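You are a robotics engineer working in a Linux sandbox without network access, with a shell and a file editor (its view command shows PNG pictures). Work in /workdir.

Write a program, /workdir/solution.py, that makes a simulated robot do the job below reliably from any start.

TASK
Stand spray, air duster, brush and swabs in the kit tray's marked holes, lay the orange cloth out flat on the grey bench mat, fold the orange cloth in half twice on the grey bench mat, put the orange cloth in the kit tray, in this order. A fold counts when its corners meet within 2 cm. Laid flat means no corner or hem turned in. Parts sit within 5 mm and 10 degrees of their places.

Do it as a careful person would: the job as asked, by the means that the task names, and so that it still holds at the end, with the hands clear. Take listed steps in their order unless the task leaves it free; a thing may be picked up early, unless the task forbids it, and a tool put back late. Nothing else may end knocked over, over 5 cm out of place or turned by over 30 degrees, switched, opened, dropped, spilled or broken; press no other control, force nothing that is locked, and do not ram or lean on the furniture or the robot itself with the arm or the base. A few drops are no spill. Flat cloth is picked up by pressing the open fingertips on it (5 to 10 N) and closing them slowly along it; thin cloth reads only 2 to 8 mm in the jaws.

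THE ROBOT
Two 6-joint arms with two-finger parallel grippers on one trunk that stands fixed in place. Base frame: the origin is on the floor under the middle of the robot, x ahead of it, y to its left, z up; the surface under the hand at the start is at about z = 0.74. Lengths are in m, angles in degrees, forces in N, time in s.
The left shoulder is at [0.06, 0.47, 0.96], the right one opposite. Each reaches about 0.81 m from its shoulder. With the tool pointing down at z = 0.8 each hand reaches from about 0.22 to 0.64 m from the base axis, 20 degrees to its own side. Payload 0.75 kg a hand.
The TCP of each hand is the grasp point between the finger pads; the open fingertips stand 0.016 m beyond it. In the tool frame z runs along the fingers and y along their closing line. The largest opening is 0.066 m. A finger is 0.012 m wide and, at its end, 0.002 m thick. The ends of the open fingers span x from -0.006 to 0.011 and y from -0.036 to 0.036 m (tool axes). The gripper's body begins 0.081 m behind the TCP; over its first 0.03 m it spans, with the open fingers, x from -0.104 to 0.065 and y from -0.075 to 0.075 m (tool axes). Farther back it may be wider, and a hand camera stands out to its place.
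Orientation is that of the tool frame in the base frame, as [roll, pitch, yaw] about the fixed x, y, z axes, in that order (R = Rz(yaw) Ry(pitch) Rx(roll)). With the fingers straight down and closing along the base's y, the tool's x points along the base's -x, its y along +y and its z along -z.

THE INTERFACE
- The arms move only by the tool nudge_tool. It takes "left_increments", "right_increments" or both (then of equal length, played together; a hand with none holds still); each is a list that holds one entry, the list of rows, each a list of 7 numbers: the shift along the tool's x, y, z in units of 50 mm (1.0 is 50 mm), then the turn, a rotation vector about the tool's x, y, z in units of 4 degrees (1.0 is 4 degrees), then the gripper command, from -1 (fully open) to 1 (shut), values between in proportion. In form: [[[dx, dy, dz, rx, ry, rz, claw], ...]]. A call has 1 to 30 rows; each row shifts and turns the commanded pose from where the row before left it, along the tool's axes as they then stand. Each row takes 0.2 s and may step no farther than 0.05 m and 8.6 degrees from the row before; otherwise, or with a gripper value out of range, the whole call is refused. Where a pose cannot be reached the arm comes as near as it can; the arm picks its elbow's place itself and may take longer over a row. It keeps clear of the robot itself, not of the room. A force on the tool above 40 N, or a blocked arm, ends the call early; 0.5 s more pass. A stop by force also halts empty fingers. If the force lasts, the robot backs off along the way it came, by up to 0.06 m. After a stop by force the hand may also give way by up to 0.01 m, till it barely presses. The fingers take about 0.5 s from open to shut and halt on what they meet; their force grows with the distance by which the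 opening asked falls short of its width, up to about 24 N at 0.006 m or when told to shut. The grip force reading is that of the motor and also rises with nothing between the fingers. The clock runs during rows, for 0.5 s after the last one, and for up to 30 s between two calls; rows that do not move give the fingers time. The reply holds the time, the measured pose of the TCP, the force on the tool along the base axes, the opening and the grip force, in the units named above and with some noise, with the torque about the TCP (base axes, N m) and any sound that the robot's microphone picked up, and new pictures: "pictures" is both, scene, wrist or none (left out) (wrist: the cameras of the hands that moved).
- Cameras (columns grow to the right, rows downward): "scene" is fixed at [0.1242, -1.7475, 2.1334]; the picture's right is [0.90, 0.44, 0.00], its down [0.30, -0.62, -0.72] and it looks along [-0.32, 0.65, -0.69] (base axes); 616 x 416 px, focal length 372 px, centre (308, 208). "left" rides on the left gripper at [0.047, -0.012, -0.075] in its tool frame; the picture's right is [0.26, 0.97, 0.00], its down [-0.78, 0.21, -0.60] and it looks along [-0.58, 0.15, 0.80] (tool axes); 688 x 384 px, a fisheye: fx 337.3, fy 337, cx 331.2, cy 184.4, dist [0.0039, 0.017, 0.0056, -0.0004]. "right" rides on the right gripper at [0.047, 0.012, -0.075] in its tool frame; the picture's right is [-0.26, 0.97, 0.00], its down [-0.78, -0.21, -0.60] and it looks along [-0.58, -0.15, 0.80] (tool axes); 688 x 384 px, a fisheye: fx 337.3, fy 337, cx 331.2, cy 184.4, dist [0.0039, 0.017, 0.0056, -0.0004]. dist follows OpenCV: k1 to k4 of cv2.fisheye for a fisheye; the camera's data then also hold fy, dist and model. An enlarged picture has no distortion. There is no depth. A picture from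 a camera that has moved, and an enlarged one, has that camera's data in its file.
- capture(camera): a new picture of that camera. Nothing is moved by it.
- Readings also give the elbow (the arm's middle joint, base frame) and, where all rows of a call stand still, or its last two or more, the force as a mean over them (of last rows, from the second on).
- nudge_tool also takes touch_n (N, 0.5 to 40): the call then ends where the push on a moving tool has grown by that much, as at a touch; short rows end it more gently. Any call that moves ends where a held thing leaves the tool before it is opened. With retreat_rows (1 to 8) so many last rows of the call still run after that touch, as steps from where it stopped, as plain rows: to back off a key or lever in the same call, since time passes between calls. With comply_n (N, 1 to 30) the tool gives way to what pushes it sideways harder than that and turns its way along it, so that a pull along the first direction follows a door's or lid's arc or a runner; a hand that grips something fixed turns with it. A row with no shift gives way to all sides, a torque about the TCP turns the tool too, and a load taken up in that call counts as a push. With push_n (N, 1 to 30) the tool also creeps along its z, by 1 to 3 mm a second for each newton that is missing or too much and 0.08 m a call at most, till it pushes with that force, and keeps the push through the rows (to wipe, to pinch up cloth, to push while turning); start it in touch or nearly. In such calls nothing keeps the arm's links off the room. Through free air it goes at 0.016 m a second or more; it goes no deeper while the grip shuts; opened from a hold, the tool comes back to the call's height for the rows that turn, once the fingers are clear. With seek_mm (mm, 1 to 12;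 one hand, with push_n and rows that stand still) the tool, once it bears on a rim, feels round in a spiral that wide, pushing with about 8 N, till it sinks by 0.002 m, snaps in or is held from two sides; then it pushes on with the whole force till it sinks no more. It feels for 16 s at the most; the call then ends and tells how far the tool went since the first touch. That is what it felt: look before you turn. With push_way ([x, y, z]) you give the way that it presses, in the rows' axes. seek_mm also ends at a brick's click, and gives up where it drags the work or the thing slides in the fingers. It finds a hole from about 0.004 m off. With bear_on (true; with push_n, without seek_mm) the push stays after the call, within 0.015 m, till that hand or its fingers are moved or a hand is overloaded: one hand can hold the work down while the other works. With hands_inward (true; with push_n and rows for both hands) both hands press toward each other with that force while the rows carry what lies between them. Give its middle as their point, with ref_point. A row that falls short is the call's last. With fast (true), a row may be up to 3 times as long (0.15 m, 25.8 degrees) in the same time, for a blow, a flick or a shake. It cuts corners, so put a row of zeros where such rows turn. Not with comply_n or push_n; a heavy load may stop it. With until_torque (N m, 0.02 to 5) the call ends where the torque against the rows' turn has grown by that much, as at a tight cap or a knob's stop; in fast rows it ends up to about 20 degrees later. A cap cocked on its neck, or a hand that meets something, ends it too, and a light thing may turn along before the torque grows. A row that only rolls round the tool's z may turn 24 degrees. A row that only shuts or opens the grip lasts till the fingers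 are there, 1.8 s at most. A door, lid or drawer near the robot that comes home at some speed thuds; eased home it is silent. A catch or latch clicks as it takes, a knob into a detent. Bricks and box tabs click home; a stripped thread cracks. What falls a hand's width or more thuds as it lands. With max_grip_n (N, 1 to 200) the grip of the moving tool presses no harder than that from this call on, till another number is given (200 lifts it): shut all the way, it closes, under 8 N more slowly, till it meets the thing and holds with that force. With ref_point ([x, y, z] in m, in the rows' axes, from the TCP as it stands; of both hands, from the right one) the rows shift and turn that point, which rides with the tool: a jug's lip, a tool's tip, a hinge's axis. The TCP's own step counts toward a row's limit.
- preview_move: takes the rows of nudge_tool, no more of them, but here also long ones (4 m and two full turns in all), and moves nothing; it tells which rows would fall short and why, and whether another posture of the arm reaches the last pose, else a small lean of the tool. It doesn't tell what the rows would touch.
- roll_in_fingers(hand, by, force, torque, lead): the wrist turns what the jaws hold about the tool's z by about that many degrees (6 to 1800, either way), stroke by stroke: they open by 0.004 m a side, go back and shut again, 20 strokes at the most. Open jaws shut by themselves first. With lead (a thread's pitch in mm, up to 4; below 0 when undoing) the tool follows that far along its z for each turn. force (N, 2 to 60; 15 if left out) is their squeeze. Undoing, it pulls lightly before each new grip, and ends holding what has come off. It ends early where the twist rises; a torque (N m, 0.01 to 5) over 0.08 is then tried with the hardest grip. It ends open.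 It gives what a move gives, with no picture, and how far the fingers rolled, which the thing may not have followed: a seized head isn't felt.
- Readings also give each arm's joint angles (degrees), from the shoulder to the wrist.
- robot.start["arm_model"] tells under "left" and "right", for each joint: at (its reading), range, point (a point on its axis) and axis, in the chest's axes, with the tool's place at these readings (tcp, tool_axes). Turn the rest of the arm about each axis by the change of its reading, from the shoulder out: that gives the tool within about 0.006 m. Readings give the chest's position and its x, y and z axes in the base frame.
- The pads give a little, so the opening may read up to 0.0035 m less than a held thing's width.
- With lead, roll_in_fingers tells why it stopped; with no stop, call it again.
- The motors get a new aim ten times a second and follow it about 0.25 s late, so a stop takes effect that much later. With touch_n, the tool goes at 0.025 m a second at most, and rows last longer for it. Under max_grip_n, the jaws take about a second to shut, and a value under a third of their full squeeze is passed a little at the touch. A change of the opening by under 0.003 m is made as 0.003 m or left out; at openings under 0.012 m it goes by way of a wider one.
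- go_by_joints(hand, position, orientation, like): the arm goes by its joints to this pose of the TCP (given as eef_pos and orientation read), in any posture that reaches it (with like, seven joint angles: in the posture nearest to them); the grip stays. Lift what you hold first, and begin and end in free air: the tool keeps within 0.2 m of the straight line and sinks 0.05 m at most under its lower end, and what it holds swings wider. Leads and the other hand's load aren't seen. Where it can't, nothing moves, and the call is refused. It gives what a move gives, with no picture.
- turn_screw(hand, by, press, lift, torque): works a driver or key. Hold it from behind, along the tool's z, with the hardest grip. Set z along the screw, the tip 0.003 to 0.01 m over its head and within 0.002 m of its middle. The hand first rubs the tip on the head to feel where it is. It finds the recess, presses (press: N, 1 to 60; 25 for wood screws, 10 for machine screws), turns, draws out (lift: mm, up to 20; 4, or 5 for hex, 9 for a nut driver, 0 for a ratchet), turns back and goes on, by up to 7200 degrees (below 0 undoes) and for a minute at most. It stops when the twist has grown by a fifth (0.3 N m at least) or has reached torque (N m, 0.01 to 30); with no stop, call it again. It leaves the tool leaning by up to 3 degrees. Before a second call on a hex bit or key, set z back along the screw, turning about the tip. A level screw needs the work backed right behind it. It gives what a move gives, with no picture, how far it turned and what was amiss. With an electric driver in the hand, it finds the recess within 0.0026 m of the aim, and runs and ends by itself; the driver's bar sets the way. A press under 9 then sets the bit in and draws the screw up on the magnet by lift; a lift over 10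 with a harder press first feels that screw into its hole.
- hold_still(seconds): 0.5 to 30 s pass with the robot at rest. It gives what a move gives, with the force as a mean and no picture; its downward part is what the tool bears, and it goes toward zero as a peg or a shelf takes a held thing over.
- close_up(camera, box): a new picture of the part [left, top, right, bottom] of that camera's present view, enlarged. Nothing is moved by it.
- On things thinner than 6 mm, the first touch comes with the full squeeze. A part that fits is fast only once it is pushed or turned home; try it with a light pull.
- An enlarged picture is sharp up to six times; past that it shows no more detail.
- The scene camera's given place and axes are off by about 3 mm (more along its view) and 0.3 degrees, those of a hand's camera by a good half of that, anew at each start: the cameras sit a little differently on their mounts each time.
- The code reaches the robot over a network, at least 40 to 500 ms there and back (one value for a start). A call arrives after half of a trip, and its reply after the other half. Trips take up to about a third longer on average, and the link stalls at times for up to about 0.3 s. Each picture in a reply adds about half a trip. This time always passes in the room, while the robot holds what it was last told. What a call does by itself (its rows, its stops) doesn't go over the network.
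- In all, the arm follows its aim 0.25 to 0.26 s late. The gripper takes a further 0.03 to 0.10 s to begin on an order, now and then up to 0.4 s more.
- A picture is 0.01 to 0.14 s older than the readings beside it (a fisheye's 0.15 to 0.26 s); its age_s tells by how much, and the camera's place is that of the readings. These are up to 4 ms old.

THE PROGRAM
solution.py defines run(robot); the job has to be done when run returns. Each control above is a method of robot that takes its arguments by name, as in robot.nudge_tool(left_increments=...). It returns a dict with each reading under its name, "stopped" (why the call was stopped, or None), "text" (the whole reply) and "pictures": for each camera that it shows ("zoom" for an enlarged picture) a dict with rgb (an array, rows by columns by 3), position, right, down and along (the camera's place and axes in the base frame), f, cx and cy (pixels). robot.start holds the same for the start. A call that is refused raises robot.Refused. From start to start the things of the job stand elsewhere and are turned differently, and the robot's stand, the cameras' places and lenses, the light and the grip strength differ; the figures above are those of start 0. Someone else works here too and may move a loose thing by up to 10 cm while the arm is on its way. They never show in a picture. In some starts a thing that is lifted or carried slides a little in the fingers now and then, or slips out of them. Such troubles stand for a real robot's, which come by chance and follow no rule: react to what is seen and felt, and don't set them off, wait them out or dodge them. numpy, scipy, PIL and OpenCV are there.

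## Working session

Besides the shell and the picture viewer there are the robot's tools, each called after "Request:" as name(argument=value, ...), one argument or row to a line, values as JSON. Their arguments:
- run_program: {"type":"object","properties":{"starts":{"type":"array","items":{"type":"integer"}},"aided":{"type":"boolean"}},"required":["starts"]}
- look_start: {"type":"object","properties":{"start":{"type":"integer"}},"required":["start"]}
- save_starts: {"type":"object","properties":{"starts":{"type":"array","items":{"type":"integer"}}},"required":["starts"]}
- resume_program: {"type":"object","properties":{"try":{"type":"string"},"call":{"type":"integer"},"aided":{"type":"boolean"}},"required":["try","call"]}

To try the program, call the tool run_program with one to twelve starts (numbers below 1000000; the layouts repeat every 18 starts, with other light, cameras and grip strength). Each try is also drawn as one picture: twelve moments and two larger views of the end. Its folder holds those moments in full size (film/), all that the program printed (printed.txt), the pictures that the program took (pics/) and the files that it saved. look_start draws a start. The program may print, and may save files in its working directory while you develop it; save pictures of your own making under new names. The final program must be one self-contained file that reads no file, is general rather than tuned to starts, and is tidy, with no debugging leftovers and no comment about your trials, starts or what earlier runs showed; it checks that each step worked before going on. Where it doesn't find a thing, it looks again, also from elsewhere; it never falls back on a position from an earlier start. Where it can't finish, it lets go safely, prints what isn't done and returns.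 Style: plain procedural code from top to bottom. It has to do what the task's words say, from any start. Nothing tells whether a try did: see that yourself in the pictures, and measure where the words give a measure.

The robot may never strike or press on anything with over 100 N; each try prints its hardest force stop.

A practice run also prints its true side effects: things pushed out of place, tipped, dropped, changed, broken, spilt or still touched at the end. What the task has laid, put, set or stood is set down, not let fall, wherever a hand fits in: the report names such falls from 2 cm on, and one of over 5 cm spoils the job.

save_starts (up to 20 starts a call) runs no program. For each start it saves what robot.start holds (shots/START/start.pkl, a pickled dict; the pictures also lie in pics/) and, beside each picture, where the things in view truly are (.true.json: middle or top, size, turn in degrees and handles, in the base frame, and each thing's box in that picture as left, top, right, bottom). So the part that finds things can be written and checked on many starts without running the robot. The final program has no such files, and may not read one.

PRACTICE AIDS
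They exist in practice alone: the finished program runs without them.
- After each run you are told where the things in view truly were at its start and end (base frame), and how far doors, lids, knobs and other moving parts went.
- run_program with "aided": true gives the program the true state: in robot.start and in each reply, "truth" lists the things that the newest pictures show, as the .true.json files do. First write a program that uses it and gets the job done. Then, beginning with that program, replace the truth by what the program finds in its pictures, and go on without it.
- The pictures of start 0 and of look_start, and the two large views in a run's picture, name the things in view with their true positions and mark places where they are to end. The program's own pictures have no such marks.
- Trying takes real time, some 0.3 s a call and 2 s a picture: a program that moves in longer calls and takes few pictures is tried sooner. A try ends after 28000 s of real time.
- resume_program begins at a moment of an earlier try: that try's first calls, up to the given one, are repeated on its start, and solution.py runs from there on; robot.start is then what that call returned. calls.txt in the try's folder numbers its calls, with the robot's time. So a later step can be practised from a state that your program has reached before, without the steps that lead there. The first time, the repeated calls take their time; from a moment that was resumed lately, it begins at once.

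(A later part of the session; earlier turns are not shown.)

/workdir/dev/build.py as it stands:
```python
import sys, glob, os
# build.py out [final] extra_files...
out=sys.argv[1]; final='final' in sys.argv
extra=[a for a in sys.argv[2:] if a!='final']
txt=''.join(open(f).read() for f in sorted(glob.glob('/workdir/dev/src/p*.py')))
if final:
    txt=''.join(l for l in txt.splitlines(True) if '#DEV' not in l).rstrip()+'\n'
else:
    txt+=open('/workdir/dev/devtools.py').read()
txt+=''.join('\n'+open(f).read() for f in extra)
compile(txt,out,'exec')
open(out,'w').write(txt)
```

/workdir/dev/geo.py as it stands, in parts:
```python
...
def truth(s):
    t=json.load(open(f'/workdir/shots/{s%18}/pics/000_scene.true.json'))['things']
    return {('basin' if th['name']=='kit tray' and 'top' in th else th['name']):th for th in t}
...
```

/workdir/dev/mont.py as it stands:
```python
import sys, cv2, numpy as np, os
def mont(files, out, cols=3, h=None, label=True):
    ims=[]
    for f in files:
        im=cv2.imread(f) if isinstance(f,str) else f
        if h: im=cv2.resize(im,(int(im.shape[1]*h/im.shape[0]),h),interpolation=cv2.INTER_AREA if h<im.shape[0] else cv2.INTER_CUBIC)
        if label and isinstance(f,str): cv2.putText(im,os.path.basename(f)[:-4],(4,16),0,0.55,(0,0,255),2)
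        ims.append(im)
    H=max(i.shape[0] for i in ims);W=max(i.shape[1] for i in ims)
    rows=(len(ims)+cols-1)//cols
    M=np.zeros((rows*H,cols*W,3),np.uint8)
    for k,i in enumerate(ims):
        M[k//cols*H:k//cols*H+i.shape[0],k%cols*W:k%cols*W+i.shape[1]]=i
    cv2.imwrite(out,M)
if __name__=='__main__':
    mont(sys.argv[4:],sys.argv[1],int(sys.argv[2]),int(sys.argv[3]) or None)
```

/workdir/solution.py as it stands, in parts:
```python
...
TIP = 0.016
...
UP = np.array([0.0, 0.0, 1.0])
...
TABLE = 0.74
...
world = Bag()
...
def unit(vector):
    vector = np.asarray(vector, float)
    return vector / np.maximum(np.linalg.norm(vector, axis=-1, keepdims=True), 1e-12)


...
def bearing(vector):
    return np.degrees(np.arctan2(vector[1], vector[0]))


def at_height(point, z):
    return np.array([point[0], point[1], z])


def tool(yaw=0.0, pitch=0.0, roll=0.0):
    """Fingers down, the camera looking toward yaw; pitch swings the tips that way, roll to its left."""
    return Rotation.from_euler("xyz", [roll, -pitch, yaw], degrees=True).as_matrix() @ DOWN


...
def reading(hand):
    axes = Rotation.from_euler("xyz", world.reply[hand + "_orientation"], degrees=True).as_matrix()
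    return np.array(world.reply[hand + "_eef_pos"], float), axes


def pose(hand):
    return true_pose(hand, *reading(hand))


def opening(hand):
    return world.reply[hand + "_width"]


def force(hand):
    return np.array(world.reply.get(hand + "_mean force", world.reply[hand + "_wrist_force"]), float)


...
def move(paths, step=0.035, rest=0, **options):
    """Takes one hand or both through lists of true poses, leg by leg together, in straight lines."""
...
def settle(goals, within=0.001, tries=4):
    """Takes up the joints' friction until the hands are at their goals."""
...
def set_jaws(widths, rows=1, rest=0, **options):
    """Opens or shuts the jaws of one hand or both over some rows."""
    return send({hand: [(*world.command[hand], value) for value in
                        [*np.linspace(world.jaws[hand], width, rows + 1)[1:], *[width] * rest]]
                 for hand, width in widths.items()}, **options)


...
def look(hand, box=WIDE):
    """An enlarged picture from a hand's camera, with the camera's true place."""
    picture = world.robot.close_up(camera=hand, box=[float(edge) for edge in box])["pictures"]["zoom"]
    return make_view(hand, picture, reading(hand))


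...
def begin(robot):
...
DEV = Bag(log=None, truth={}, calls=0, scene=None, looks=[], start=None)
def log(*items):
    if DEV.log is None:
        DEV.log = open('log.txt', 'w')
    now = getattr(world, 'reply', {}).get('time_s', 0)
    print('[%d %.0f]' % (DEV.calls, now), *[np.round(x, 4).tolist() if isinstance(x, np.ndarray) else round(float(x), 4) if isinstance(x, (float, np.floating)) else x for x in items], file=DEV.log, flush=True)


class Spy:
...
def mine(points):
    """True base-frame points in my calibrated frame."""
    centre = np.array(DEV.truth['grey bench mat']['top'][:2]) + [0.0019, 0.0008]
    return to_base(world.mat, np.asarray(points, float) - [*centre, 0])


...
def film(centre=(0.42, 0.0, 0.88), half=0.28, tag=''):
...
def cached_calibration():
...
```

Request:
run_program(
  starts=[1,2,3,4,5,7,8,9,10,11,12,13],
  aided=true,
)

```text
start 1: the program ran to its end; ended at 18 s after 21 calls; force stops 0; side effects: none; picture: runs/006_start1/film.png
truly, at the start (base frame, m): screen spray bottle middle [0.314, 0.157, 0.795], turned 107.0 degrees; air duster can middle [0.245, 0.18, 0.802], turned -127.0 degrees; keyboard brush middle [0.448, 0.263, 0.788], turned -86.0 degrees; swab tube middle [0.531, 0.11, 0.783], turned 111.0 degrees; orange cloth middle [0.376, -0.032, 0.763], its own corners [[0.288, 0.024, 0.752], [0.365, -0.059, 0.742], [0.334, -0.094, 0.794], [0.448, 0.08, 0.743]], 27% lying open; grey bench mat top [0.484, -0.048, 0.74], turned -90.0 degrees; kit tray top [0.315, -0.29, 0.744], turned -90.0 degrees; kit tray middle [0.355, -0.29, 0.757], turned -90.0 degrees
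truly, at the end (base frame, m): screen spray bottle middle [0.314, 0.157, 0.795], turned 107.0 degrees; air duster can middle [0.245, 0.18, 0.802], turned -127.0 degrees; keyboard brush middle [0.448, 0.263, 0.788], turned -86.0 degrees; swab tube middle [0.531, 0.11, 0.783], turned 111.0 degrees; orange cloth middle [0.376, -0.032, 0.763], its own corners [[0.288, 0.024, 0.752], [0.365, -0.059, 0.742], [0.334, -0.094, 0.794], [0.448, 0.08, 0.743]], 27% lying open; grey bench mat top [0.484, -0.048, 0.74], turned -90.0 degrees; kit tray top [0.315, -0.29, 0.744], turned -90.0 degrees; kit tray middle [0.355, -0.29, 0.757], turned -90.0 degrees; key cap middle [0.435, -0.527, 0.757], turned -90.0 degrees; key cap middle [0.395, -0.527, 0.757], turned -90.0 degrees; key cap middle [0.355, -0.527, 0.757], turned -90.0 degrees; key cap middle [0.315, -0.527, 0.757], turned -90.0 degrees; key cap middle [0.275, -0.527, 0.757], turned 0.0 degrees; key cap middle [0.435, -0.565, 0.757], turned 180.0 degrees; key cap middle [0.395, -0.565, 0.757], turned -90.0 degrees; key cap middle [0.355, -0.565, 0.757], turned 0.0 degrees
(array([0.15, 0.18, 0.23, 0.14, 0.16, 0.2 ]), np.float64(0.09713723441645458), 1305) mat [0.7126 3.7577] 0.350708838193132 tray [ 1.7273 -0.4805] 0.0066195827435353415
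left [ 0.7 -0.1  0.6 -1.5 -1.5 -1.8] [-5.   2.5  2. ]
right [-1.1  0.1 -0.3  4.4  0.8  2.3] [ 5.  -2.5 -1.3]

start 2: the program ran to its end; ended at 17 s after 21 calls; force stops 0; side effects: none; picture: runs/006_start2/film.png
truly, at the start (base frame, m): screen spray bottle middle [0.261, 0.141, 0.795], turned -70.0 degrees; air duster can middle [0.38, 0.087, 0.802], turned -111.0 degrees; keyboard brush middle [0.254, 0.094, 0.788], turned -100.0 degrees; swab tube middle [0.447, 0.199, 0.783], turned 81.0 degrees; orange cloth middle [0.44, -0.045, 0.759], its own corners [[0.348, -0.002, 0.768], [0.431, -0.07, 0.743], [0.466, -0.198, 0.763], [0.496, 0.08, 0.743]], 35% lying open; grey bench mat top [0.484, -0.098, 0.74], turned -90.0 degrees; kit tray top [0.315, -0.34, 0.744], turned -90.0 degrees; kit tray middle [0.355, -0.34, 0.757], turned -90.0 degrees
truly, at the end (base frame, m): screen spray bottle middle [0.261, 0.141, 0.795], turned -70.0 degrees; air duster can middle [0.38, 0.087, 0.802], turned -111.0 degrees; keyboard brush middle [0.254, 0.094, 0.788], turned -100.0 degrees; swab tube middle [0.447, 0.199, 0.783], turned 81.0 degrees; orange cloth middle [0.44, -0.045, 0.759], its own corners [[0.348, -0.002, 0.768], [0.431, -0.07, 0.743], [0.466, -0.198, 0.763], [0.496, 0.08, 0.743]], 35% lying open; grey bench mat top [0.484, -0.098, 0.74], turned -90.0 degrees; kit tray top [0.315, -0.34, 0.744], turned -90.0 degrees; kit tray middle [0.355, -0.34, 0.757], turned -90.0 degrees; key cap middle [0.435, -0.577, 0.757], turned -90.0 degrees; key cap middle [0.395, -0.577, 0.757], turned -90.0 degrees; key cap middle [0.355, -0.577, 0.757], turned -90.0 degrees; key cap middle [0.315, -0.577, 0.757], turned -90.0 degrees
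(array([0.15, 0.19, 0.23, 0.14, 0.16, 0.2 ]), np.float64(0.11564454350849851), 1425) mat [ 1.1386 -1.9471] -0.37909715826659546 tray [ 1.7628 -0.4554] -0.0041308523301292685
left [ 0.3 -0.7 -0.  -1.5 -0.9  5.7] [-0.9 -2.5 -2.4]
right [-0.4  0.1 -0.3 -0.8  0.8  2. ] [ 0.9  2.5 -1. ]

start 3: the program ran to its end; ended at 18 s after 21 calls; force stops 0; side effects: none; picture: runs/006_start3/film.png
truly, at the start (base frame, m): screen spray bottle middle [0.25, 0.086, 0.795], turned -34.0 degrees; air duster can middle [0.247, 0.177, 0.802], turned -113.0 degrees; keyboard brush middle [0.245, 0.243, 0.788], turned -92.0 degrees; swab tube middle [0.631, 0.269, 0.783], turned -39.0 degrees; orange cloth middle [0.429, 0.0, 0.76], its own corners [[0.332, 0.03, 0.766], [0.433, -0.022, 0.743], [0.466, -0.143, 0.743], [0.5, 0.121, 0.743]], 32% lying open; grey bench mat top [0.534, -0.048, 0.74], turned -90.0 degrees; kit tray top [0.365, -0.29, 0.744], turned -90.0 degrees; kit tray middle [0.405, -0.29, 0.757], turned -90.0 degrees; key cap middle [0.365, -0.527, 0.757], turned -90.0 degrees; key cap middle [0.405, -0.527, 0.757], turned -90.0 degrees; key cap middle [0.325, -0.527, 0.757], turned 0.0 degrees; key cap middle [0.445, -0.527, 0.757], turned -90.0 degrees
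truly, at the end (base frame, m): screen spray bottle middle [0.25, 0.086, 0.795], turned -34.0 degrees; air duster can middle [0.247, 0.177, 0.802], turned -113.0 degrees; keyboard brush middle [0.245, 0.243, 0.788], turned -92.0 degrees; swab tube middle [0.631, 0.269, 0.783], turned -39.0 degrees; orange cloth middle [0.429, 0.0, 0.76], its own corners [[0.332, 0.03, 0.766], [0.433, -0.022, 0.743], [0.466, -0.143, 0.743], [0.5, 0.121, 0.743]], 32% lying open; grey bench mat top [0.534, -0.048, 0.74], turned -90.0 degrees; kit tray top [0.365, -0.29, 0.744], turned -90.0 degrees; kit tray middle [0.405, -0.29, 0.757], turned -90.0 degrees; key cap middle [0.405, -0.527, 0.757], turned -90.0 degrees; key cap middle [0.445, -0.527, 0.757], turned -90.0 degrees; key cap middle [0.365, -0.527, 0.757], turned -90.0 degrees; key cap middle [0.325, -0.527, 0.757], turned 0.0 degrees; key cap middle [0.405, -0.565, 0.757], turned 0.0 degrees; key cap middle [0.445, -0.565, 0.757], turned -90.0 degrees; key cap middle [0.365, -0.565, 0.757], turned -90.0 degrees; white drying board middle [0.405, -0.565, 0.749], turned -90.0 degrees
(array([0.15, 0.17, 0.22, 0.13, 0.15, 0.2 ]), np.float64(0.09389353483292784), 1604) mat [4.9255 0.8674] 0.1480165680444689 tray [ 0.1703 -0.3025] 0.057314212815295605
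left [ 0.5 -0.6  0.6 -1.  -1.2 -0.6] [ 0.1  0.8 -0.3]
right [-0.5  0.3  0.1  1.9 -1.5  2.1] [-0.1 -0.8 -0.6]

start 4: the program ran to its end; ended at 18 s after 21 calls; force stops 0; side effects: none; picture: runs/006_start4/film.png
truly, at the start (base frame, m): screen spray bottle middle [0.259, 0.098, 0.795], turned 136.0 degrees; air duster can middle [0.602, 0.207, 0.802], turned -110.0 degrees; keyboard brush middle [0.29, 0.163, 0.788], turned -58.0 degrees; swab tube middle [0.378, 0.142, 0.783], turned -144.0 degrees; orange cloth middle [0.449, -0.031, 0.759], its own corners [[0.348, 0.009, 0.767], [0.433, -0.053, 0.743], [0.527, -0.183, 0.748], [0.535, 0.1, 0.745]], 38% lying open; grey bench mat top [0.484, -0.048, 0.74], turned -90.0 degrees; kit tray top [0.315, -0.29, 0.744], turned -90.0 degrees; kit tray middle [0.355, -0.29, 0.757], turned -90.0 degrees
truly, at the end (base frame, m): screen spray bottle middle [0.259, 0.098, 0.795], turned 136.0 degrees; air duster can middle [0.602, 0.207, 0.802], turned -110.0 degrees; keyboard brush middle [0.29, 0.163, 0.788], turned -58.0 degrees; swab tube middle [0.378, 0.142, 0.783], turned -144.0 degrees; orange cloth middle [0.449, -0.031, 0.759], its own corners [[0.348, 0.009, 0.767], [0.433, -0.053, 0.743], [0.527, -0.183, 0.748], [0.535, 0.1, 0.745]], 38% lying open; grey bench mat top [0.484, -0.048, 0.74], turned -90.0 degrees; kit tray top [0.315, -0.29, 0.744], turned -90.0 degrees; kit tray middle [0.355, -0.29, 0.757], turned -90.0 degrees; key cap middle [0.435, -0.527, 0.757], turned -90.0 degrees; key cap middle [0.395, -0.527, 0.757], turned -90.0 degrees; key cap middle [0.355, -0.527, 0.757], turned -90.0 degrees; key cap middle [0.315, -0.527, 0.757], turned -90.0 degrees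; key cap middle [0.275, -0.527, 0.757], turned 0.0 degrees; key cap middle [0.435, -0.565, 0.757], turned 180.0 degrees; key cap middle [0.395, -0.565, 0.757], turned -90.0 degrees; key cap middle [0.355, -0.565, 0.757], turned 0.0 degrees
(array([0.15, 0.2 , 0.23, 0.13, 0.16, 0.2 ]), np.float64(0.10196648445610049), 1384) mat [ 2.4227 -3.1071] -0.17283846725011398 tray [ 2.3011 -0.3277] 0.030886666664790983
left [ 0.8 -0.6  0.7 -3.6  0.8 -0.1] [8.5 1.5 3.9]
right [-0.2  0.1 -0.4 -0.1 -2.4  1.4] [-8.5 -1.5 -1.5]

start 5: the program ran to its end; ended at 16 s after 21 calls; force stops 0; side effects: none; picture: runs/006_start5/film.png
truly, at the start (base frame, m): screen spray bottle middle [0.263, 0.243, 0.795], turned 3.0 degrees; air duster can middle [0.406, 0.273, 0.802], turned 51.0 degrees; keyboard brush middle [0.341, 0.184, 0.788], turned -61.0 degrees; swab tube middle [0.375, 0.339, 0.783], turned 74.0 degrees; orange cloth middle [0.377, 0.043, 0.76], its own corners [[0.286, 0.101, 0.75], [0.356, 0.019, 0.742], [0.391, -0.102, 0.743], [0.456, 0.156, 0.743]], 34% lying open; grey bench mat top [0.484, 0.002, 0.74], turned -90.0 degrees; kit tray top [0.315, -0.24, 0.744], turned -90.0 degrees; kit tray middle [0.355, -0.24, 0.757], turned -90.0 degrees
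truly, at the end (base frame, m): screen spray bottle middle [0.263, 0.243, 0.795], turned 3.0 degrees; air duster can middle [0.406, 0.273, 0.802], turned 51.0 degrees; keyboard brush middle [0.341, 0.184, 0.788], turned -61.0 degrees; swab tube middle [0.375, 0.339, 0.783], turned 74.0 degrees; orange cloth middle [0.377, 0.043, 0.76], its own corners [[0.286, 0.101, 0.75], [0.356, 0.019, 0.742], [0.391, -0.102, 0.743], [0.456, 0.156, 0.743]], 34% lying open; grey bench mat top [0.484, 0.002, 0.74], turned -90.0 degrees; kit tray top [0.315, -0.24, 0.744], turned -90.0 degrees; kit tray middle [0.355, -0.24, 0.757], turned -90.0 degrees; key cap middle [0.435, -0.477, 0.757], turned -90.0 degrees; key cap middle [0.395, -0.477, 0.757], turned -90.0 degrees; key cap middle [0.355, -0.477, 0.757], turned -90.0 degrees; key cap middle [0.315, -0.477, 0.757], turned -90.0 degrees; key cap middle [0.275, -0.477, 0.757], turned 0.0 degrees; key cap middle [0.435, -0.515, 0.757], turned 180.0 degrees; key cap middle [0.395, -0.515, 0.757], turned -90.0 degrees; key cap middle [0.355, -0.515, 0.757], turned 0.0 degrees
(array([0.14, 0.18, 0.22, 0.13, 0.15, 0.2 ]), np.float64(0.1216340487019141), 1534) mat [ 0.892  -1.4067] -0.14802584721357237 tray [ 0.9361 -0.2197] 0.01293945409627025
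left [-1.1 -0.7 -0.   3.4 -1.1  1.1] [-3.2 -3.8 -5.2]
right [ 0.9 -0.  -0.2 -3.7  1.5 -1.9] [ 3.2  3.8 -0.6]

start 7: the program ran to its end; ended at 19 s after 21 calls; force stops 0; side effects: none; picture: runs/006_start7/film.png
truly, at the start (base frame, m): screen spray bottle middle [0.363, 0.187, 0.795], turned -124.0 degrees; air duster can middle [0.335, 0.271, 0.802], turned -105.0 degrees; keyboard brush middle [0.296, 0.125, 0.788], turned -62.0 degrees; swab tube middle [0.485, 0.272, 0.783], turned -114.0 degrees; orange cloth middle [0.461, -0.021, 0.76], its own corners [[0.362, -0.011, 0.766], [0.455, -0.037, 0.743], [0.509, -0.158, 0.743], [0.508, 0.126, 0.743]], 35% lying open; grey bench mat top [0.584, -0.048, 0.74], turned -90.0 degrees; kit tray top [0.415, -0.29, 0.744], turned -90.0 degrees; kit tray middle [0.455, -0.29, 0.757], turned -90.0 degrees
truly, at the end (base frame, m): screen spray bottle middle [0.363, 0.187, 0.795], turned -124.0 degrees; air duster can middle [0.335, 0.271, 0.802], turned -105.0 degrees; keyboard brush middle [0.296, 0.125, 0.788], turned -62.0 degrees; swab tube middle [0.485, 0.272, 0.783], turned -114.0 degrees; orange cloth middle [0.461, -0.021, 0.76], its own corners [[0.362, -0.011, 0.766], [0.455, -0.037, 0.743], [0.509, -0.158, 0.743], [0.508, 0.126, 0.743]], 35% lying open; grey bench mat top [0.584, -0.048, 0.74], turned -90.0 degrees; kit tray top [0.415, -0.29, 0.744], turned -90.0 degrees; kit tray middle [0.455, -0.29, 0.757], turned -90.0 degrees; key cap middle [0.415, -0.527, 0.757], turned -90.0 degrees; key cap middle [0.455, -0.527, 0.757], turned -90.0 degrees; key cap middle [0.375, -0.527, 0.757], turned 0.0 degrees; key cap middle [0.535, -0.527, 0.757], turned -90.0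 degrees; key cap middle [0.415, -0.565, 0.757], turned -90.0 degrees; key cap middle [0.455, -0.565, 0.757], turned 0.0 degrees; key cap middle [0.375, -0.565, 0.757], turned -90.0 degrees; white drying board middle [0.455, -0.565, 0.749], turned -90.0 degrees
(array([0.15, 0.17, 0.22, 0.13, 0.15, 0.2 ]), np.float64(0.108140984052124), 1721) mat [ 5.1977 -6.2655] -0.5829691074368206 tray [ 0.3423 -0.5908] 0.1636720514836699
left [ 0.6  0.  -0.1 -3.7 -1.1  3.6] [5.3 1.6 1. ]
right [-0.2  0.3 -0.6 -1.2 -0.9  3.7] [-5.3 -1.6 -0.2]

start 8: the program ran to its end; ended at 28 s after 21 calls; force stops 0; side effects: none; picture: runs/006_start8/film.png
truly, at the start (base frame, m): screen spray bottle middle [0.246, 0.083, 0.795], turned 43.0 degrees; air duster can middle [0.408, 0.184, 0.802], turned 43.0 degrees; keyboard brush middle [0.332, 0.132, 0.788], turned -88.0 degrees; swab tube middle [0.271, 0.254, 0.783], turned 1.0 degrees; orange cloth middle [0.367, -0.063, 0.763], its own corners [[0.271, -0.049, 0.761], [0.366, -0.084, 0.743], [0.464, -0.183, 0.773], [0.426, 0.061, 0.743]], 34% lying open; grey bench mat top [0.484, -0.098, 0.74], turned -90.0 degrees; kit tray top [0.315, -0.34, 0.744], turned -90.0 degrees; kit tray middle [0.355, -0.34, 0.757], turned -90.0 degrees; key cap middle [0.355, -0.577, 0.757], turned -90.0 degrees; key cap middle [0.395, -0.577, 0.757], turned -90.0 degrees; key cap middle [0.315, -0.577, 0.757], turned -90.0 degrees
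truly, at the end (base frame, m): screen spray bottle middle [0.246, 0.083, 0.795], turned 43.0 degrees; air duster can middle [0.408, 0.184, 0.802], turned 43.0 degrees; keyboard brush middle [0.332, 0.132, 0.788], turned -88.0 degrees; swab tube middle [0.271, 0.254, 0.783], turned 1.0 degrees; orange cloth middle [0.367, -0.063, 0.763], its own corners [[0.271, -0.049, 0.761], [0.366, -0.084, 0.743], [0.464, -0.183, 0.773], [0.426, 0.061, 0.743]], 34% lying open; grey bench mat top [0.484, -0.098, 0.74], turned -90.0 degrees; kit tray top [0.315, -0.34, 0.744], turned -90.0 degrees; kit tray middle [0.355, -0.34, 0.757], turned -90.0 degrees; key cap middle [0.435, -0.577, 0.757], turned -90.0 degrees; key cap middle [0.395, -0.577, 0.757], turned -90.0 degrees; key cap middle [0.355, -0.577, 0.757], turned -90.0 degrees; key cap middle [0.315, -0.577, 0.757], turned -90.0 degrees
(array([0.15, 0.18, 0.25, 0.14, 0.15, 0.2 ]), np.float64(0.09539201059973189), 1347) mat [1.4003 2.701 ] 0.33538651058525665 tray [ 2.2138 -0.4434] 0.02203321245956008
left [-0.3 -0.  -0.5  2.3  1.9  2.6] [ 1.8 -1.9 -0.6]
right [ 0.4 -0.   0.7 -0.7 -2.6  1.6] [-1.8  1.9  0.2]

start 9: the program ran to its end; ended at 17 s after 21 calls; force stops 0; side effects: none; picture: runs/006_start9/film.png
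truly, at the start (base frame, m): screen spray bottle middle [0.466, 0.182, 0.795], turned -77.0 degrees; air duster can middle [0.426, 0.121, 0.802], turned -93.0 degrees; keyboard brush middle [0.298, 0.14, 0.788], turned -81.0 degrees; swab tube middle [0.715, 0.263, 0.783], turned -104.0 degrees; orange cloth middle [0.527, -0.023, 0.759], its own corners [[0.425, -0.002, 0.769], [0.529, -0.041, 0.743], [0.587, -0.159, 0.743], [0.575, 0.112, 0.743]], 35% lying open; grey bench mat top [0.584, -0.048, 0.74], turned -90.0 degrees; kit tray top [0.415, -0.29, 0.744], turned -90.0 degrees; kit tray middle [0.455, -0.29, 0.757], turned -90.0 degrees
truly, at the end (base frame, m): screen spray bottle middle [0.466, 0.182, 0.795], turned -77.0 degrees; air duster can middle [0.426, 0.121, 0.802], turned -93.0 degrees; keyboard brush middle [0.298, 0.14, 0.788], turned -81.0 degrees; swab tube middle [0.715, 0.263, 0.783], turned -104.0 degrees; orange cloth middle [0.527, -0.023, 0.759], its own corners [[0.425, -0.002, 0.769], [0.529, -0.041, 0.743], [0.587, -0.159, 0.743], [0.575, 0.112, 0.743]], 35% lying open; grey bench mat top [0.584, -0.048, 0.74], turned -90.0 degrees; kit tray top [0.415, -0.29, 0.744], turned -90.0 degrees; kit tray middle [0.455, -0.29, 0.757], turned -90.0 degrees; key cap middle [0.415, -0.527, 0.757], turned -90.0 degrees; key cap middle [0.455, -0.527, 0.757], turned -90.0 degrees; key cap middle [0.375, -0.527, 0.757], turned 0.0 degrees; key cap middle [0.415, -0.565, 0.757], turned -90.0 degrees; key cap middle [0.455, -0.565, 0.757], turned 0.0 degrees; key cap middle [0.375, -0.565, 0.757], turned -90.0 degrees; white drying board middle [0.455, -0.565, 0.749], turned -90.0 degrees
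(array([0.15, 0.17, 0.21, 0.13, 0.15, 0.2 ]), np.float64(0.13168210102282113), 1818) mat [3.1993 1.3529] 0.13995007249969252 tray [ 0.3639 -0.1719] 0.07460513962278927
left [ 0.6 -0.5  0.6 -2.1  0.3  1. ] [ 2.5  1.9 -0.5]
right [-0.4 -0.3 -0.7  1.8 -0.5 -0.3] [-2.5 -1.9 -0.9]

start 10: the program ran to its end; ended at 17 s after 21 calls; force stops 0; side effects: none; picture: runs/006_start10/film.png
truly, at the start (base frame, m): screen spray bottle middle [0.268, 0.224, 0.795], turned 24.0 degrees; air duster can middle [0.538, 0.24, 0.802], turned -37.0 degrees; keyboard brush middle [0.233, 0.14, 0.788], turned -90.0 degrees; swab tube middle [0.422, 0.248, 0.783], turned -153.0 degrees; orange cloth middle [0.395, 0.029, 0.759], its own corners [[0.296, 0.049, 0.743], [0.389, 0.005, 0.743], [0.47, -0.102, 0.743], [0.463, 0.167, 0.743]], 35% lying open; grey bench mat top [0.484, -0.048, 0.74], turned -90.0 degrees; kit tray top [0.315, -0.29, 0.744], turned -90.0 degrees; kit tray middle [0.355, -0.29, 0.757], turned -90.0 degrees
truly, at the end (base frame, m): screen spray bottle middle [0.268, 0.224, 0.795], turned 24.0 degrees; air duster can middle [0.538, 0.24, 0.802], turned -37.0 degrees; keyboard brush middle [0.233, 0.14, 0.788], turned -90.0 degrees; swab tube middle [0.422, 0.248, 0.783], turned -153.0 degrees; orange cloth middle [0.395, 0.029, 0.759], its own corners [[0.296, 0.049, 0.743], [0.389, 0.005, 0.743], [0.47, -0.102, 0.743], [0.463, 0.167, 0.743]], 35% lying open; grey bench mat top [0.484, -0.048, 0.74], turned -90.0 degrees; kit tray top [0.315, -0.29, 0.744], turned -90.0 degrees; kit tray middle [0.355, -0.29, 0.757], turned -90.0 degrees; key cap middle [0.435, -0.527, 0.757], turned -90.0 degrees; key cap middle [0.395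, -0.527, 0.757], turned -90.0 degrees; key cap middle [0.355, -0.527, 0.757], turned -90.0 degrees; key cap middle [0.315, -0.527, 0.757], turned -90.0 degrees; key cap middle [0.275, -0.527, 0.757], turned 0.0 degrees; key cap middle [0.435, -0.565, 0.757], turned 180.0 degrees; key cap middle [0.395, -0.565, 0.757], turned -90.0 degrees; key cap middle [0.355, -0.565, 0.757], turned 0.0 degrees
(array([0.15, 0.18, 0.23, 0.14, 0.16, 0.2 ]), np.float64(0.09691681943848147), 1501) mat [-2.5358 -0.4605] -0.13177838004155062 tray [ 0.8061 -0.4218] 0.0639267607358404
left [ 0.6 -0.5  0.6 -2.3  0.9  3.4] [ 0.4  0.1 -3.1]
right [-0.6  0.1 -0.2  0.9  1.7  0.6] [-0.4 -0.1 -2.2]

start 11: the program ran to its end; ended at 18 s after 21 calls; force stops 0; side effects: none; picture: runs/006_start11/film.png
truly, at the start (base frame, m): screen spray bottle middle [0.29, 0.302, 0.795], turned -54.0 degrees; air duster can middle [0.367, 0.264, 0.802], turned 29.0 degrees; keyboard brush middle [0.23, 0.274, 0.788], turned -114.0 degrees; swab tube middle [0.468, 0.357, 0.783], turned -91.0 degrees; orange cloth middle [0.372, 0.11, 0.762], its own corners [[0.272, 0.152, 0.75], [0.363, 0.085, 0.743], [0.35, 0.027, 0.777], [0.44, 0.232, 0.742]], 30% lying open; grey bench mat top [0.484, 0.052, 0.74], turned -90.0 degrees; kit tray top [0.315, -0.19, 0.744], turned -90.0 degrees; kit tray middle [0.355, -0.19, 0.757], turned -90.0 degrees; key cap middle [0.355, -0.427, 0.757], turned -90.0 degrees
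truly, at the end (base frame, m): screen spray bottle middle [0.29, 0.302, 0.795], turned -54.0 degrees; air duster can middle [0.367, 0.264, 0.802], turned 29.0 degrees; keyboard brush middle [0.23, 0.274, 0.788], turned -114.0 degrees; swab tube middle [0.468, 0.357, 0.783], turned -91.0 degrees; orange cloth middle [0.372, 0.11, 0.762], its own corners [[0.272, 0.152, 0.75], [0.363, 0.085, 0.743], [0.35, 0.027, 0.777], [0.44, 0.232, 0.742]], 30% lying open; grey bench mat top [0.484, 0.052, 0.74], turned -90.0 degrees; kit tray top [0.315, -0.19, 0.744], turned -90.0 degrees; kit tray middle [0.355, -0.19, 0.757], turned -90.0 degrees; key cap middle [0.395, -0.427, 0.757], turned -90.0 degrees; key cap middle [0.355, -0.427, 0.757], turned -90.0 degrees; key cap middle [0.315, -0.427, 0.757], turned -90.0 degrees; key cap middle [0.395, -0.465, 0.757], turned -90.0 degrees; key cap middle [0.275, -0.427, 0.757], turned 0.0 degrees; key cap middle [0.355, -0.465, 0.757], turned 0.0 degrees; white drying board middle [0.355, -0.465, 0.749], turned -90.0 degrees; key cap middle [0.315, -0.465, 0.757], turned -90.0 degrees
(array([0.15, 0.26, 0.25, 0.13, 0.16, 0.2 ]), np.float64(0.10021680367202457), 1462) mat [-5.6993  0.5788] -0.05913295256222158 tray [ 1.8556 -0.1671] 0.010735959073460734
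left [ 0.7 -0.5  0.6 -2.4  0.4  3.3] [-1.4  1.5 -4.1]
right [-0.8 -0.3 -0.6  2.5  3.   5.6] [ 1.4 -1.5 -0.6]

start 12: the program ran to its end; ended at 21 s after 21 calls; force stops 0; side effects: none; picture: runs/006_start12/film.png
truly, at the start (base frame, m): screen spray bottle middle [0.428, 0.122, 0.795], turned -157.0 degrees; air duster can middle [0.564, 0.149, 0.802], turned 89.0 degrees; keyboard brush middle [0.396, 0.191, 0.788], turned -76.0 degrees; swab tube middle [0.319, 0.071, 0.783], turned 22.0 degrees; orange cloth middle [0.421, -0.092, 0.76], its own corners [[0.321, -0.07, 0.767], [0.424, -0.109, 0.743], [0.498, -0.231, 0.743], [0.48, 0.042, 0.743]], 36% lying open; grey bench mat top [0.534, -0.148, 0.74], turned -90.0 degrees; kit tray top [0.365, -0.39, 0.744], turned -90.0 degrees; kit tray middle [0.405, -0.39, 0.757], turned -90.0 degrees
truly, at the end (base frame, m): screen spray bottle middle [0.428, 0.122, 0.795], turned -157.0 degrees; air duster can middle [0.564, 0.149, 0.802], turned 89.0 degrees; keyboard brush middle [0.396, 0.191, 0.788], turned -76.0 degrees; swab tube middle [0.319, 0.071, 0.783], turned 22.0 degrees; orange cloth middle [0.421, -0.092, 0.76], its own corners [[0.321, -0.07, 0.767], [0.424, -0.109, 0.743], [0.498, -0.231, 0.743], [0.48, 0.042, 0.743]], 36% lying open; grey bench mat top [0.534, -0.148, 0.74], turned -90.0 degrees; kit tray top [0.365, -0.39, 0.744], turned -90.0 degrees; kit tray middle [0.405, -0.39, 0.757], turned -90.0 degrees
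(array([0.16, 0.18, 0.25, 0.13, 0.15, 0.2 ]), np.float64(0.09533224592840048), 1467) mat [5.147  2.5502] 0.0739510402437245 tray [-0.0946 -0.7121] 0.07294284368613384
left [-0.9  0.2 -0.4  3.3 -0.9  2.9] [-1.8 -2.2  0.6]
right [ 0.8 -0.4  0.1 -1.9 -0.9 -1.6] [ 1.8  2.2 -2.2]

start 13: the program ran to its end; ended at 17 s after 21 calls; force stops 0; side effects: none; picture: runs/006_start13/film.png
truly, at the start (base frame, m): screen spray bottle middle [0.257, 0.283, 0.795], turned 1.0 degrees; air duster can middle [0.619, 0.26, 0.802], turned 100.0 degrees; keyboard brush middle [0.357, 0.263, 0.788], turned -66.0 degrees; swab tube middle [0.227, 0.191, 0.783], turned 38.0 degrees; orange cloth middle [0.428, -0.023, 0.76], its own corners [[0.327, 0.003, 0.77], [0.427, -0.042, 0.743], [0.493, -0.153, 0.778], [0.482, 0.118, 0.743]], 35% lying open; grey bench mat top [0.484, -0.048, 0.74], turned -90.0 degrees; kit tray top [0.315, -0.29, 0.744], turned -90.0 degrees; kit tray middle [0.355, -0.29, 0.757], turned -90.0 degrees; key cap middle [0.395, -0.527, 0.757], turned -90.0 degrees; key cap middle [0.355, -0.527, 0.757], turned -90.0 degrees; key cap middle [0.435, -0.527, 0.757], turned -90.0 degrees; key cap middle [0.315, -0.527, 0.757], turned -90.0 degrees; key cap middle [0.275, -0.527, 0.757], turned 0.0 degrees
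truly, at the end (base frame, m): screen spray bottle middle [0.257, 0.283, 0.795], turned 1.0 degrees; air duster can middle [0.619, 0.26, 0.802], turned 100.0 degrees; keyboard brush middle [0.357, 0.263, 0.788], turned -66.0 degrees; swab tube middle [0.227, 0.191, 0.783], turned 38.0 degrees; orange cloth middle [0.428, -0.023, 0.76], its own corners [[0.327, 0.003, 0.77], [0.427, -0.042, 0.743], [0.493, -0.153, 0.778], [0.482, 0.118, 0.743]], 35% lying open; grey bench mat top [0.484, -0.048, 0.74], turned -90.0 degrees; kit tray top [0.315, -0.29, 0.744], turned -90.0 degrees; kit tray middle [0.355, -0.29, 0.757], turned -90.0 degrees; key cap middle [0.435, -0.527, 0.757], turned -90.0 degrees; key cap middle [0.395, -0.527, 0.757], turned -90.0 degrees; key cap middle [0.355, -0.527, 0.757], turned -90.0 degrees; key cap middle [0.315, -0.527, 0.757], turned -90.0 degrees; key cap middle [0.275, -0.527, 0.757], turned 0.0 degrees; key cap middle [0.435, -0.565, 0.757], turned 180.0 degrees; key cap middle [0.395, -0.565, 0.757], turned -90.0 degrees; key cap middle [0.355, -0.565, 0.757], turned 0.0 degrees
(array([0.15, 0.18, 0.23, 0.14, 0.16, 0.2 ]), np.float64(0.11215958030016973), 1430) mat [ 5.352 -4.601] -0.5334547352062619 tray [ 2.0796 -0.4562] 0.03520995619281519
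left [ 0.3 -0.4  0.2 -2.3 -2.6 -0.4] [ 1.2 -1.   0.2]
right [-0.2  0.2 -0.  -1.5 -0.9  2. ] [-1.2  1.  -2.3]
```

```bash
cd /workdir && for d in runs/006_start*; do cp $d/cal.pkl dev/cache/${d##*start}.pkl; done; cd dev; python3 - <<'E'
from geo import *
for s in range(18):
    T=truth(s); print(s,T['grey bench mat'], T['kit tray']['centre'])
E
python3 mont.py m.png 5 380 ../runs/006_start9/pics/*zoom.png
```

```text
0 {'name': 'grey bench mat', 'top': [0.484, -0.048, 0.74], 'size': [0.74, 0.676], 'yaw': -90.0} [0.355, -0.29, 0.757]
1 {'name': 'grey bench mat', 'top': [0.484, -0.048, 0.74], 'size': [0.74, 0.676], 'yaw': -90.0} [0.355, -0.29, 0.757]
2 {'name': 'grey bench mat', 'top': [0.484, -0.098, 0.74], 'size': [0.74, 0.676], 'yaw': -90.0} [0.355, -0.34, 0.757]
3 {'name': 'grey bench mat', 'top': [0.534, -0.048, 0.74], 'size': [0.74, 0.676], 'yaw': -90.0} [0.405, -0.29, 0.757]
4 {'name': 'grey bench mat', 'top': [0.484, -0.048, 0.74], 'size': [0.74, 0.676], 'yaw': -90.0} [0.355, -0.29, 0.757]
5 {'name': 'grey bench mat', 'top': [0.484, 0.002, 0.74], 'size': [0.74, 0.676], 'yaw': -90.0} [0.355, -0.24, 0.757]
6 {'name': 'grey bench mat', 'top': [0.534, -0.048, 0.74], 'size': [0.74, 0.676], 'yaw': -90.0} [0.405, -0.29, 0.757]
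7 {'name': 'grey bench mat', 'top': [0.584, -0.048, 0.74], 'size': [0.74, 0.676], 'yaw': -90.0} [0.455, -0.29, 0.757]
8 {'name': 'grey bench mat', 'top': [0.484, -0.098, 0.74], 'size': [0.74, 0.676], 'yaw': -90.0} [0.355, -0.34, 0.757]
9 {'name': 'grey bench mat', 'top': [0.584, -0.048, 0.74], 'size': [0.74, 0.676], 'yaw': -90.0} [0.455, -0.29, 0.757]
10 {'name': 'grey bench mat', 'top': [0.484, -0.048, 0.74], 'size': [0.74, 0.676], 'yaw': -90.0} [0.355, -0.29, 0.757]
11 {'name': 'grey bench mat', 'top': [0.484, 0.052, 0.74], 'size': [0.74, 0.676], 'yaw': -90.0} [0.355, -0.19, 0.757]
12 {'name': 'grey bench mat', 'top': [0.534, -0.148, 0.74], 'size': [0.74, 0.676], 'yaw': -90.0} [0.405, -0.39, 0.757]
13 {'name': 'grey bench mat', 'top': [0.484, -0.048, 0.74], 'size': [0.74, 0.676], 'yaw': -90.0} [0.355, -0.29, 0.757]
14 {'name': 'grey bench mat', 'top': [0.484, -0.048, 0.74], 'size': [0.74, 0.676], 'yaw': -90.0} [0.355, -0.29, 0.757]
15 {'name': 'grey bench mat', 'top': [0.534, 0.052, 0.74], 'size': [0.74, 0.676], 'yaw': -90.0} [0.405, -0.19, 0.757]
16 {'name': 'grey bench mat', 'top': [0.484, 0.002, 0.74], 'size': [0.74, 0.676], 'yaw': -90.0} [0.355, -0.24, 0.757]
17 {'name': 'grey bench mat', 'top': [0.484, -0.048, 0.74], 'size': [0.74, 0.676], 'yaw': -90.0} [0.355, -0.29, 0.757]
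```

View /workdir/dev/m.png

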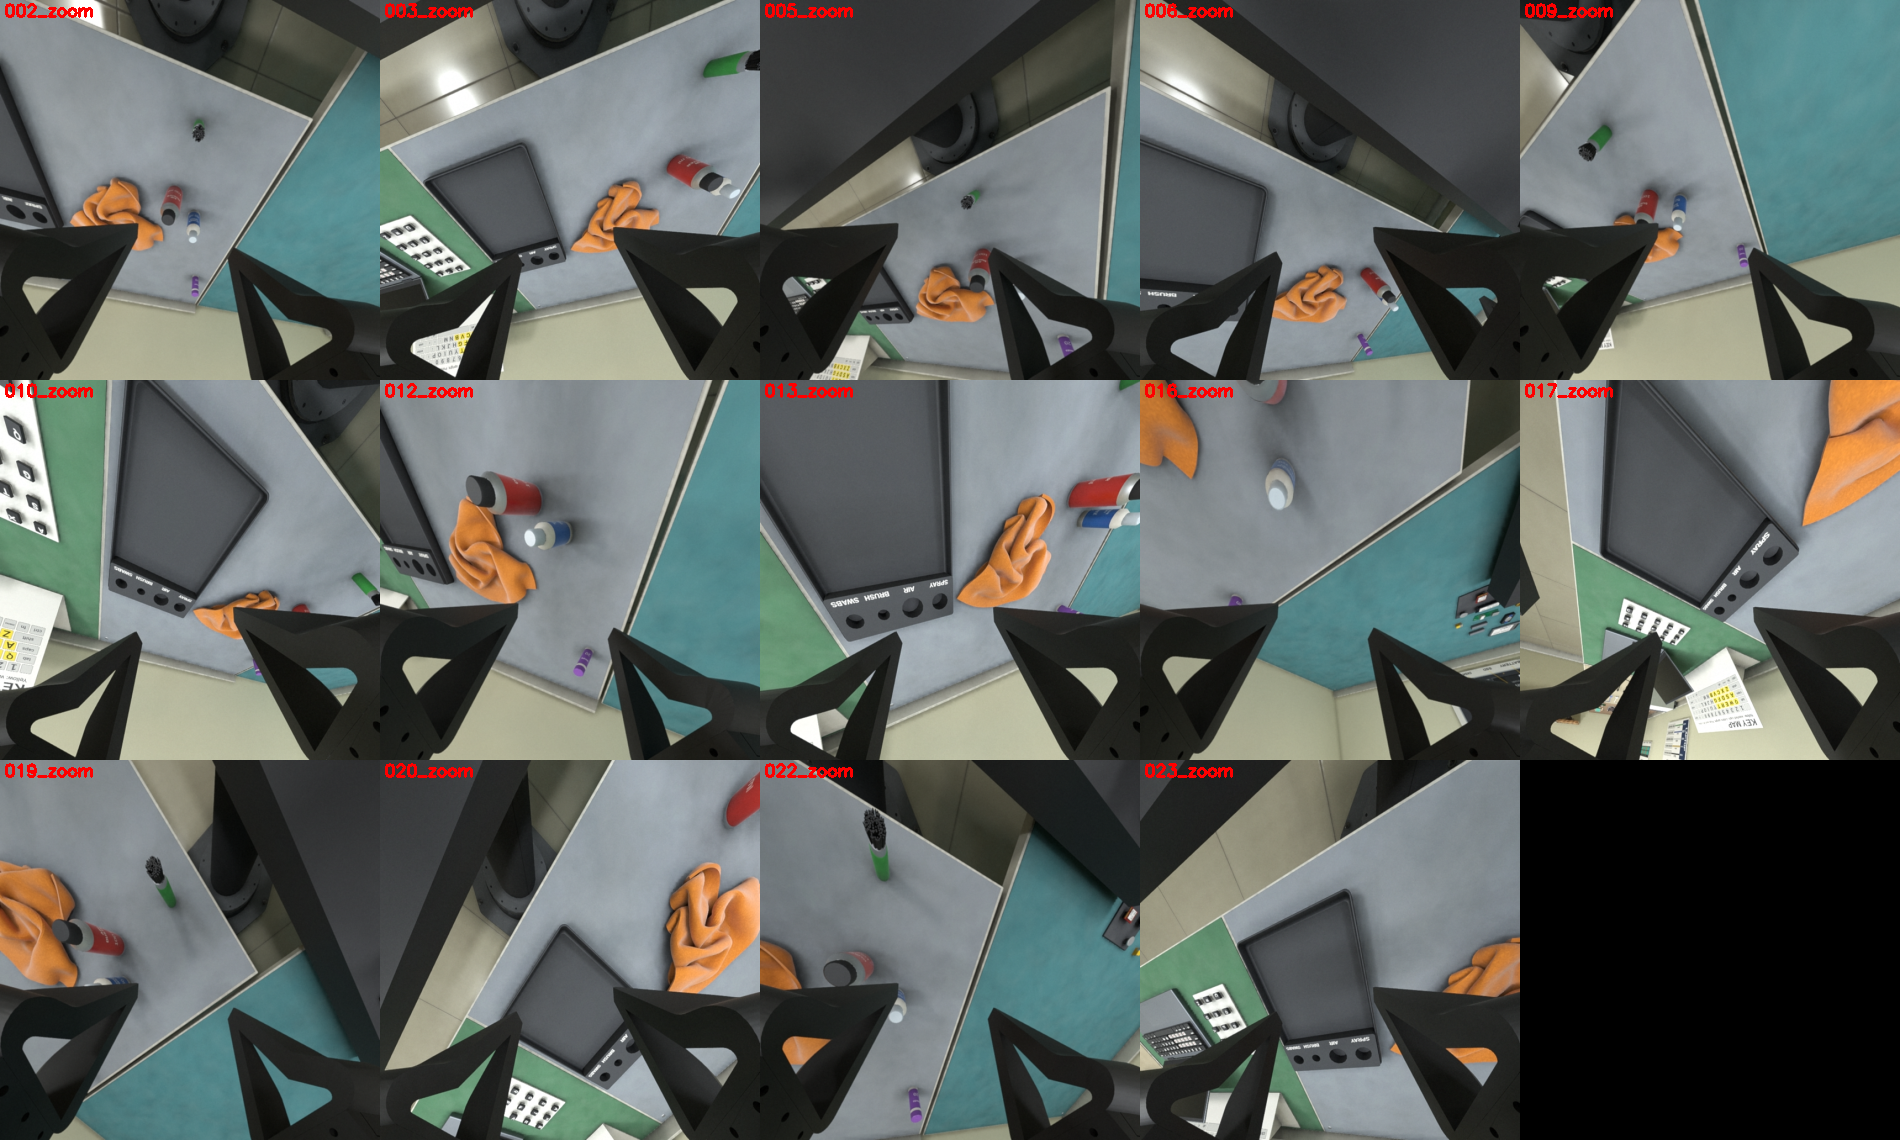

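```bash
cd /workdir && cat > dev/ex.py <<'E'
def corners():
    return mine(DEV.truth['orange cloth']['own_corners'])

def state(hand, tag=''):
    p, R = pose(hand)
    log(tag, hand, 'p', p, 'cmd-read', (world.command[hand][0] - reading(hand)[0]) * 1000, 'F', force(hand), 'w', opening(hand), 'g', world.reply[hand + '_grip_force'])

def pinch0(hand, point, yaw, width=0.045, push=7, pitch=0, z=TABLE, rows=10, films=True):
    R = tool(yaw, pitch)
    tip = at_height(point, z)
    world.jaws[hand] = width
    move({hand: [(tip + UP * 0.10 - R[:, 2] * TIP, R)]})
    goal = (tip + UP * 0.015 - R[:, 2] * TIP, R)
    move({hand: [goal]}, step=0.02)
    settle({hand: goal})
    state(hand, 'above')
    set_jaws({hand: width}, rows=10, push_n=push, push_way=list(map(float, R.T @ -UP)))
    state(hand, 'pressed')
    for k in range(3):
        s = set_jaws({hand: 0.0}, rows=rows, rest=2, push_n=push, push_way=list(map(float, R.T @ -UP)))
        state(hand, 'closed')
        if not s: break
        world.jaws[hand] = opening(hand)
    if films: film(tip + UP * 0.02, 0.1, 'closed')
    p = pose(hand)[0]
    move({hand: [(p + UP * 0.05, R)]}, step=0.015, rest=2)
    state(hand, 'lifted')
    if films:
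        film(tip + UP * 0.04, 0.12, 'lifted')
        look(hand, (150, 0, 550, 250))
E
cat > dev/e2.py <<'E'
def run(robot):
    begin(Spy(robot))
    cached_calibration()
    c = corners(); mid = mine(DEV.truth['orange cloth']['centre'])
    move({'left': [([0.3, 0.33, 1.05], tool())]})
    p = c[2].copy(); d = unit(at_height(mid - p, 0))
    yaw = bearing(d) - (90 if DEV.start == 10 else 0)
    log('yaw', yaw, p)
    pinch0('right', p + d * 0.028, yaw, 0.04)
    move({'right': [([0.40, -0.05, 1.0], tool(yaw))]}, step=0.03, rest=2); state('right'); film(tag='lift2')
    move({'right': [([0.38, -0.05, 1.22], tool(90, 60))]}, step=0.03, rest=5); state('right'); film((0.38, 0, 1.0), 0.3, 'lift3')
    move({'left': [([0.36, 0.27, 1.0], tool(-90, 55))]}, rest=2); look('left'); film((0.38, 0, 1.0), 0.3, 'lift3')
    move({'left': [([0.3, 0.35, 1.08], tool())]})
    move({'right': [([0.30, -0.05, 1.16], tool(90, 50))]}, step=0.03)
    move({'right': [([0.58, -0.05, 0.80], tool(60, 20))]}, step=0.03, rest=2); state('right'); film(tag='laid')
    look('left')
E
python3 dev/build.py solution.py dev/ex.py dev/e2.py
```

```text
(no output)
```

Request:
run_program(
  starts=[10,3],
  aided=true,
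)

```text
start 10: the program ran to its end; ended at 41 s after 25 calls; force stops 0; side effects: none; picture: runs/007_start10/film.png
truly, at the start (base frame, m): screen spray bottle middle [0.268, 0.224, 0.795], turned 24.0 degrees; air duster can middle [0.538, 0.24, 0.802], turned -37.0 degrees; keyboard brush middle [0.233, 0.14, 0.788], turned -90.0 degrees; swab tube middle [0.422, 0.248, 0.783], turned -153.0 degrees; orange cloth middle [0.395, 0.029, 0.759], its own corners [[0.296, 0.049, 0.743], [0.389, 0.005, 0.743], [0.47, -0.102, 0.743], [0.463, 0.167, 0.743]], 35% lying open; grey bench mat top [0.484, -0.048, 0.74], turned -90.0 degrees; kit tray top [0.315, -0.29, 0.744], turned -90.0 degrees; kit tray middle [0.355, -0.29, 0.757], turned -90.0 degrees
truly, at the end (base frame, m): screen spray bottle middle [0.268, 0.224, 0.795], turned 24.0 degrees; air duster can middle [0.538, 0.24, 0.802], turned -37.0 degrees; keyboard brush middle [0.233, 0.14, 0.788], turned -90.0 degrees; swab tube middle [0.422, 0.248, 0.783], turned -153.0 degrees; orange cloth middle [0.395, 0.028, 0.759], its own corners [[0.296, 0.049, 0.743], [0.389, 0.005, 0.742], [0.469, -0.098, 0.743], [0.463, 0.167, 0.743]], 35% lying open; grey bench mat top [0.484, -0.048, 0.74], turned -90.0 degrees; kit tray top [0.315, -0.29, 0.744], turned -90.0 degrees; kit tray middle [0.355, -0.29, 0.757], turned -90.0 degrees

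start 3: the program ran to its end; ended at 36 s after 22 calls; force stops 0; side effects: kit cloth is still touched; picture: runs/007_start3/film.png
truly, at the start (base frame, m): screen spray bottle middle [0.25, 0.086, 0.795], turned -34.0 degrees; air duster can middle [0.247, 0.177, 0.802], turned -113.0 degrees; keyboard brush middle [0.245, 0.243, 0.788], turned -92.0 degrees; swab tube middle [0.631, 0.269, 0.783], turned -39.0 degrees; orange cloth middle [0.429, 0.0, 0.76], its own corners [[0.332, 0.03, 0.766], [0.433, -0.022, 0.743], [0.466, -0.143, 0.743], [0.5, 0.121, 0.743]], 32% lying open; grey bench mat top [0.534, -0.048, 0.74], turned -90.0 degrees; kit tray top [0.365, -0.29, 0.744], turned -90.0 degrees; kit tray middle [0.405, -0.29, 0.757], turned -90.0 degrees; key cap middle [0.365, -0.527, 0.757], turned -90.0 degrees; key cap middle [0.405, -0.527, 0.757], turned -90.0 degrees; key cap middle [0.325, -0.527, 0.757], turned 0.0 degrees; key cap middle [0.445, -0.527, 0.757], turned -90.0 degrees
truly, at the end (base frame, m): screen spray bottle middle [0.25, 0.086, 0.795], turned -34.0 degrees; air duster can middle [0.247, 0.177, 0.802], turned -113.0 degrees; keyboard brush middle [0.245, 0.243, 0.788], turned -92.0 degrees; swab tube middle [0.631, 0.269, 0.783], turned -39.0 degrees; orange cloth middle [0.443, -0.023, 0.757], its own corners [[0.335, -0.004, 0.749], [0.349, -0.107, 0.744], [0.559, -0.068, 0.768], [0.351, -0.038, 0.757]], 30% lying open; grey bench mat top [0.534, -0.048, 0.74], turned -90.0 degrees; kit tray top [0.365, -0.29, 0.744], turned -90.0 degrees; kit tray middle [0.405, -0.29, 0.757], turned -90.0 degrees
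```

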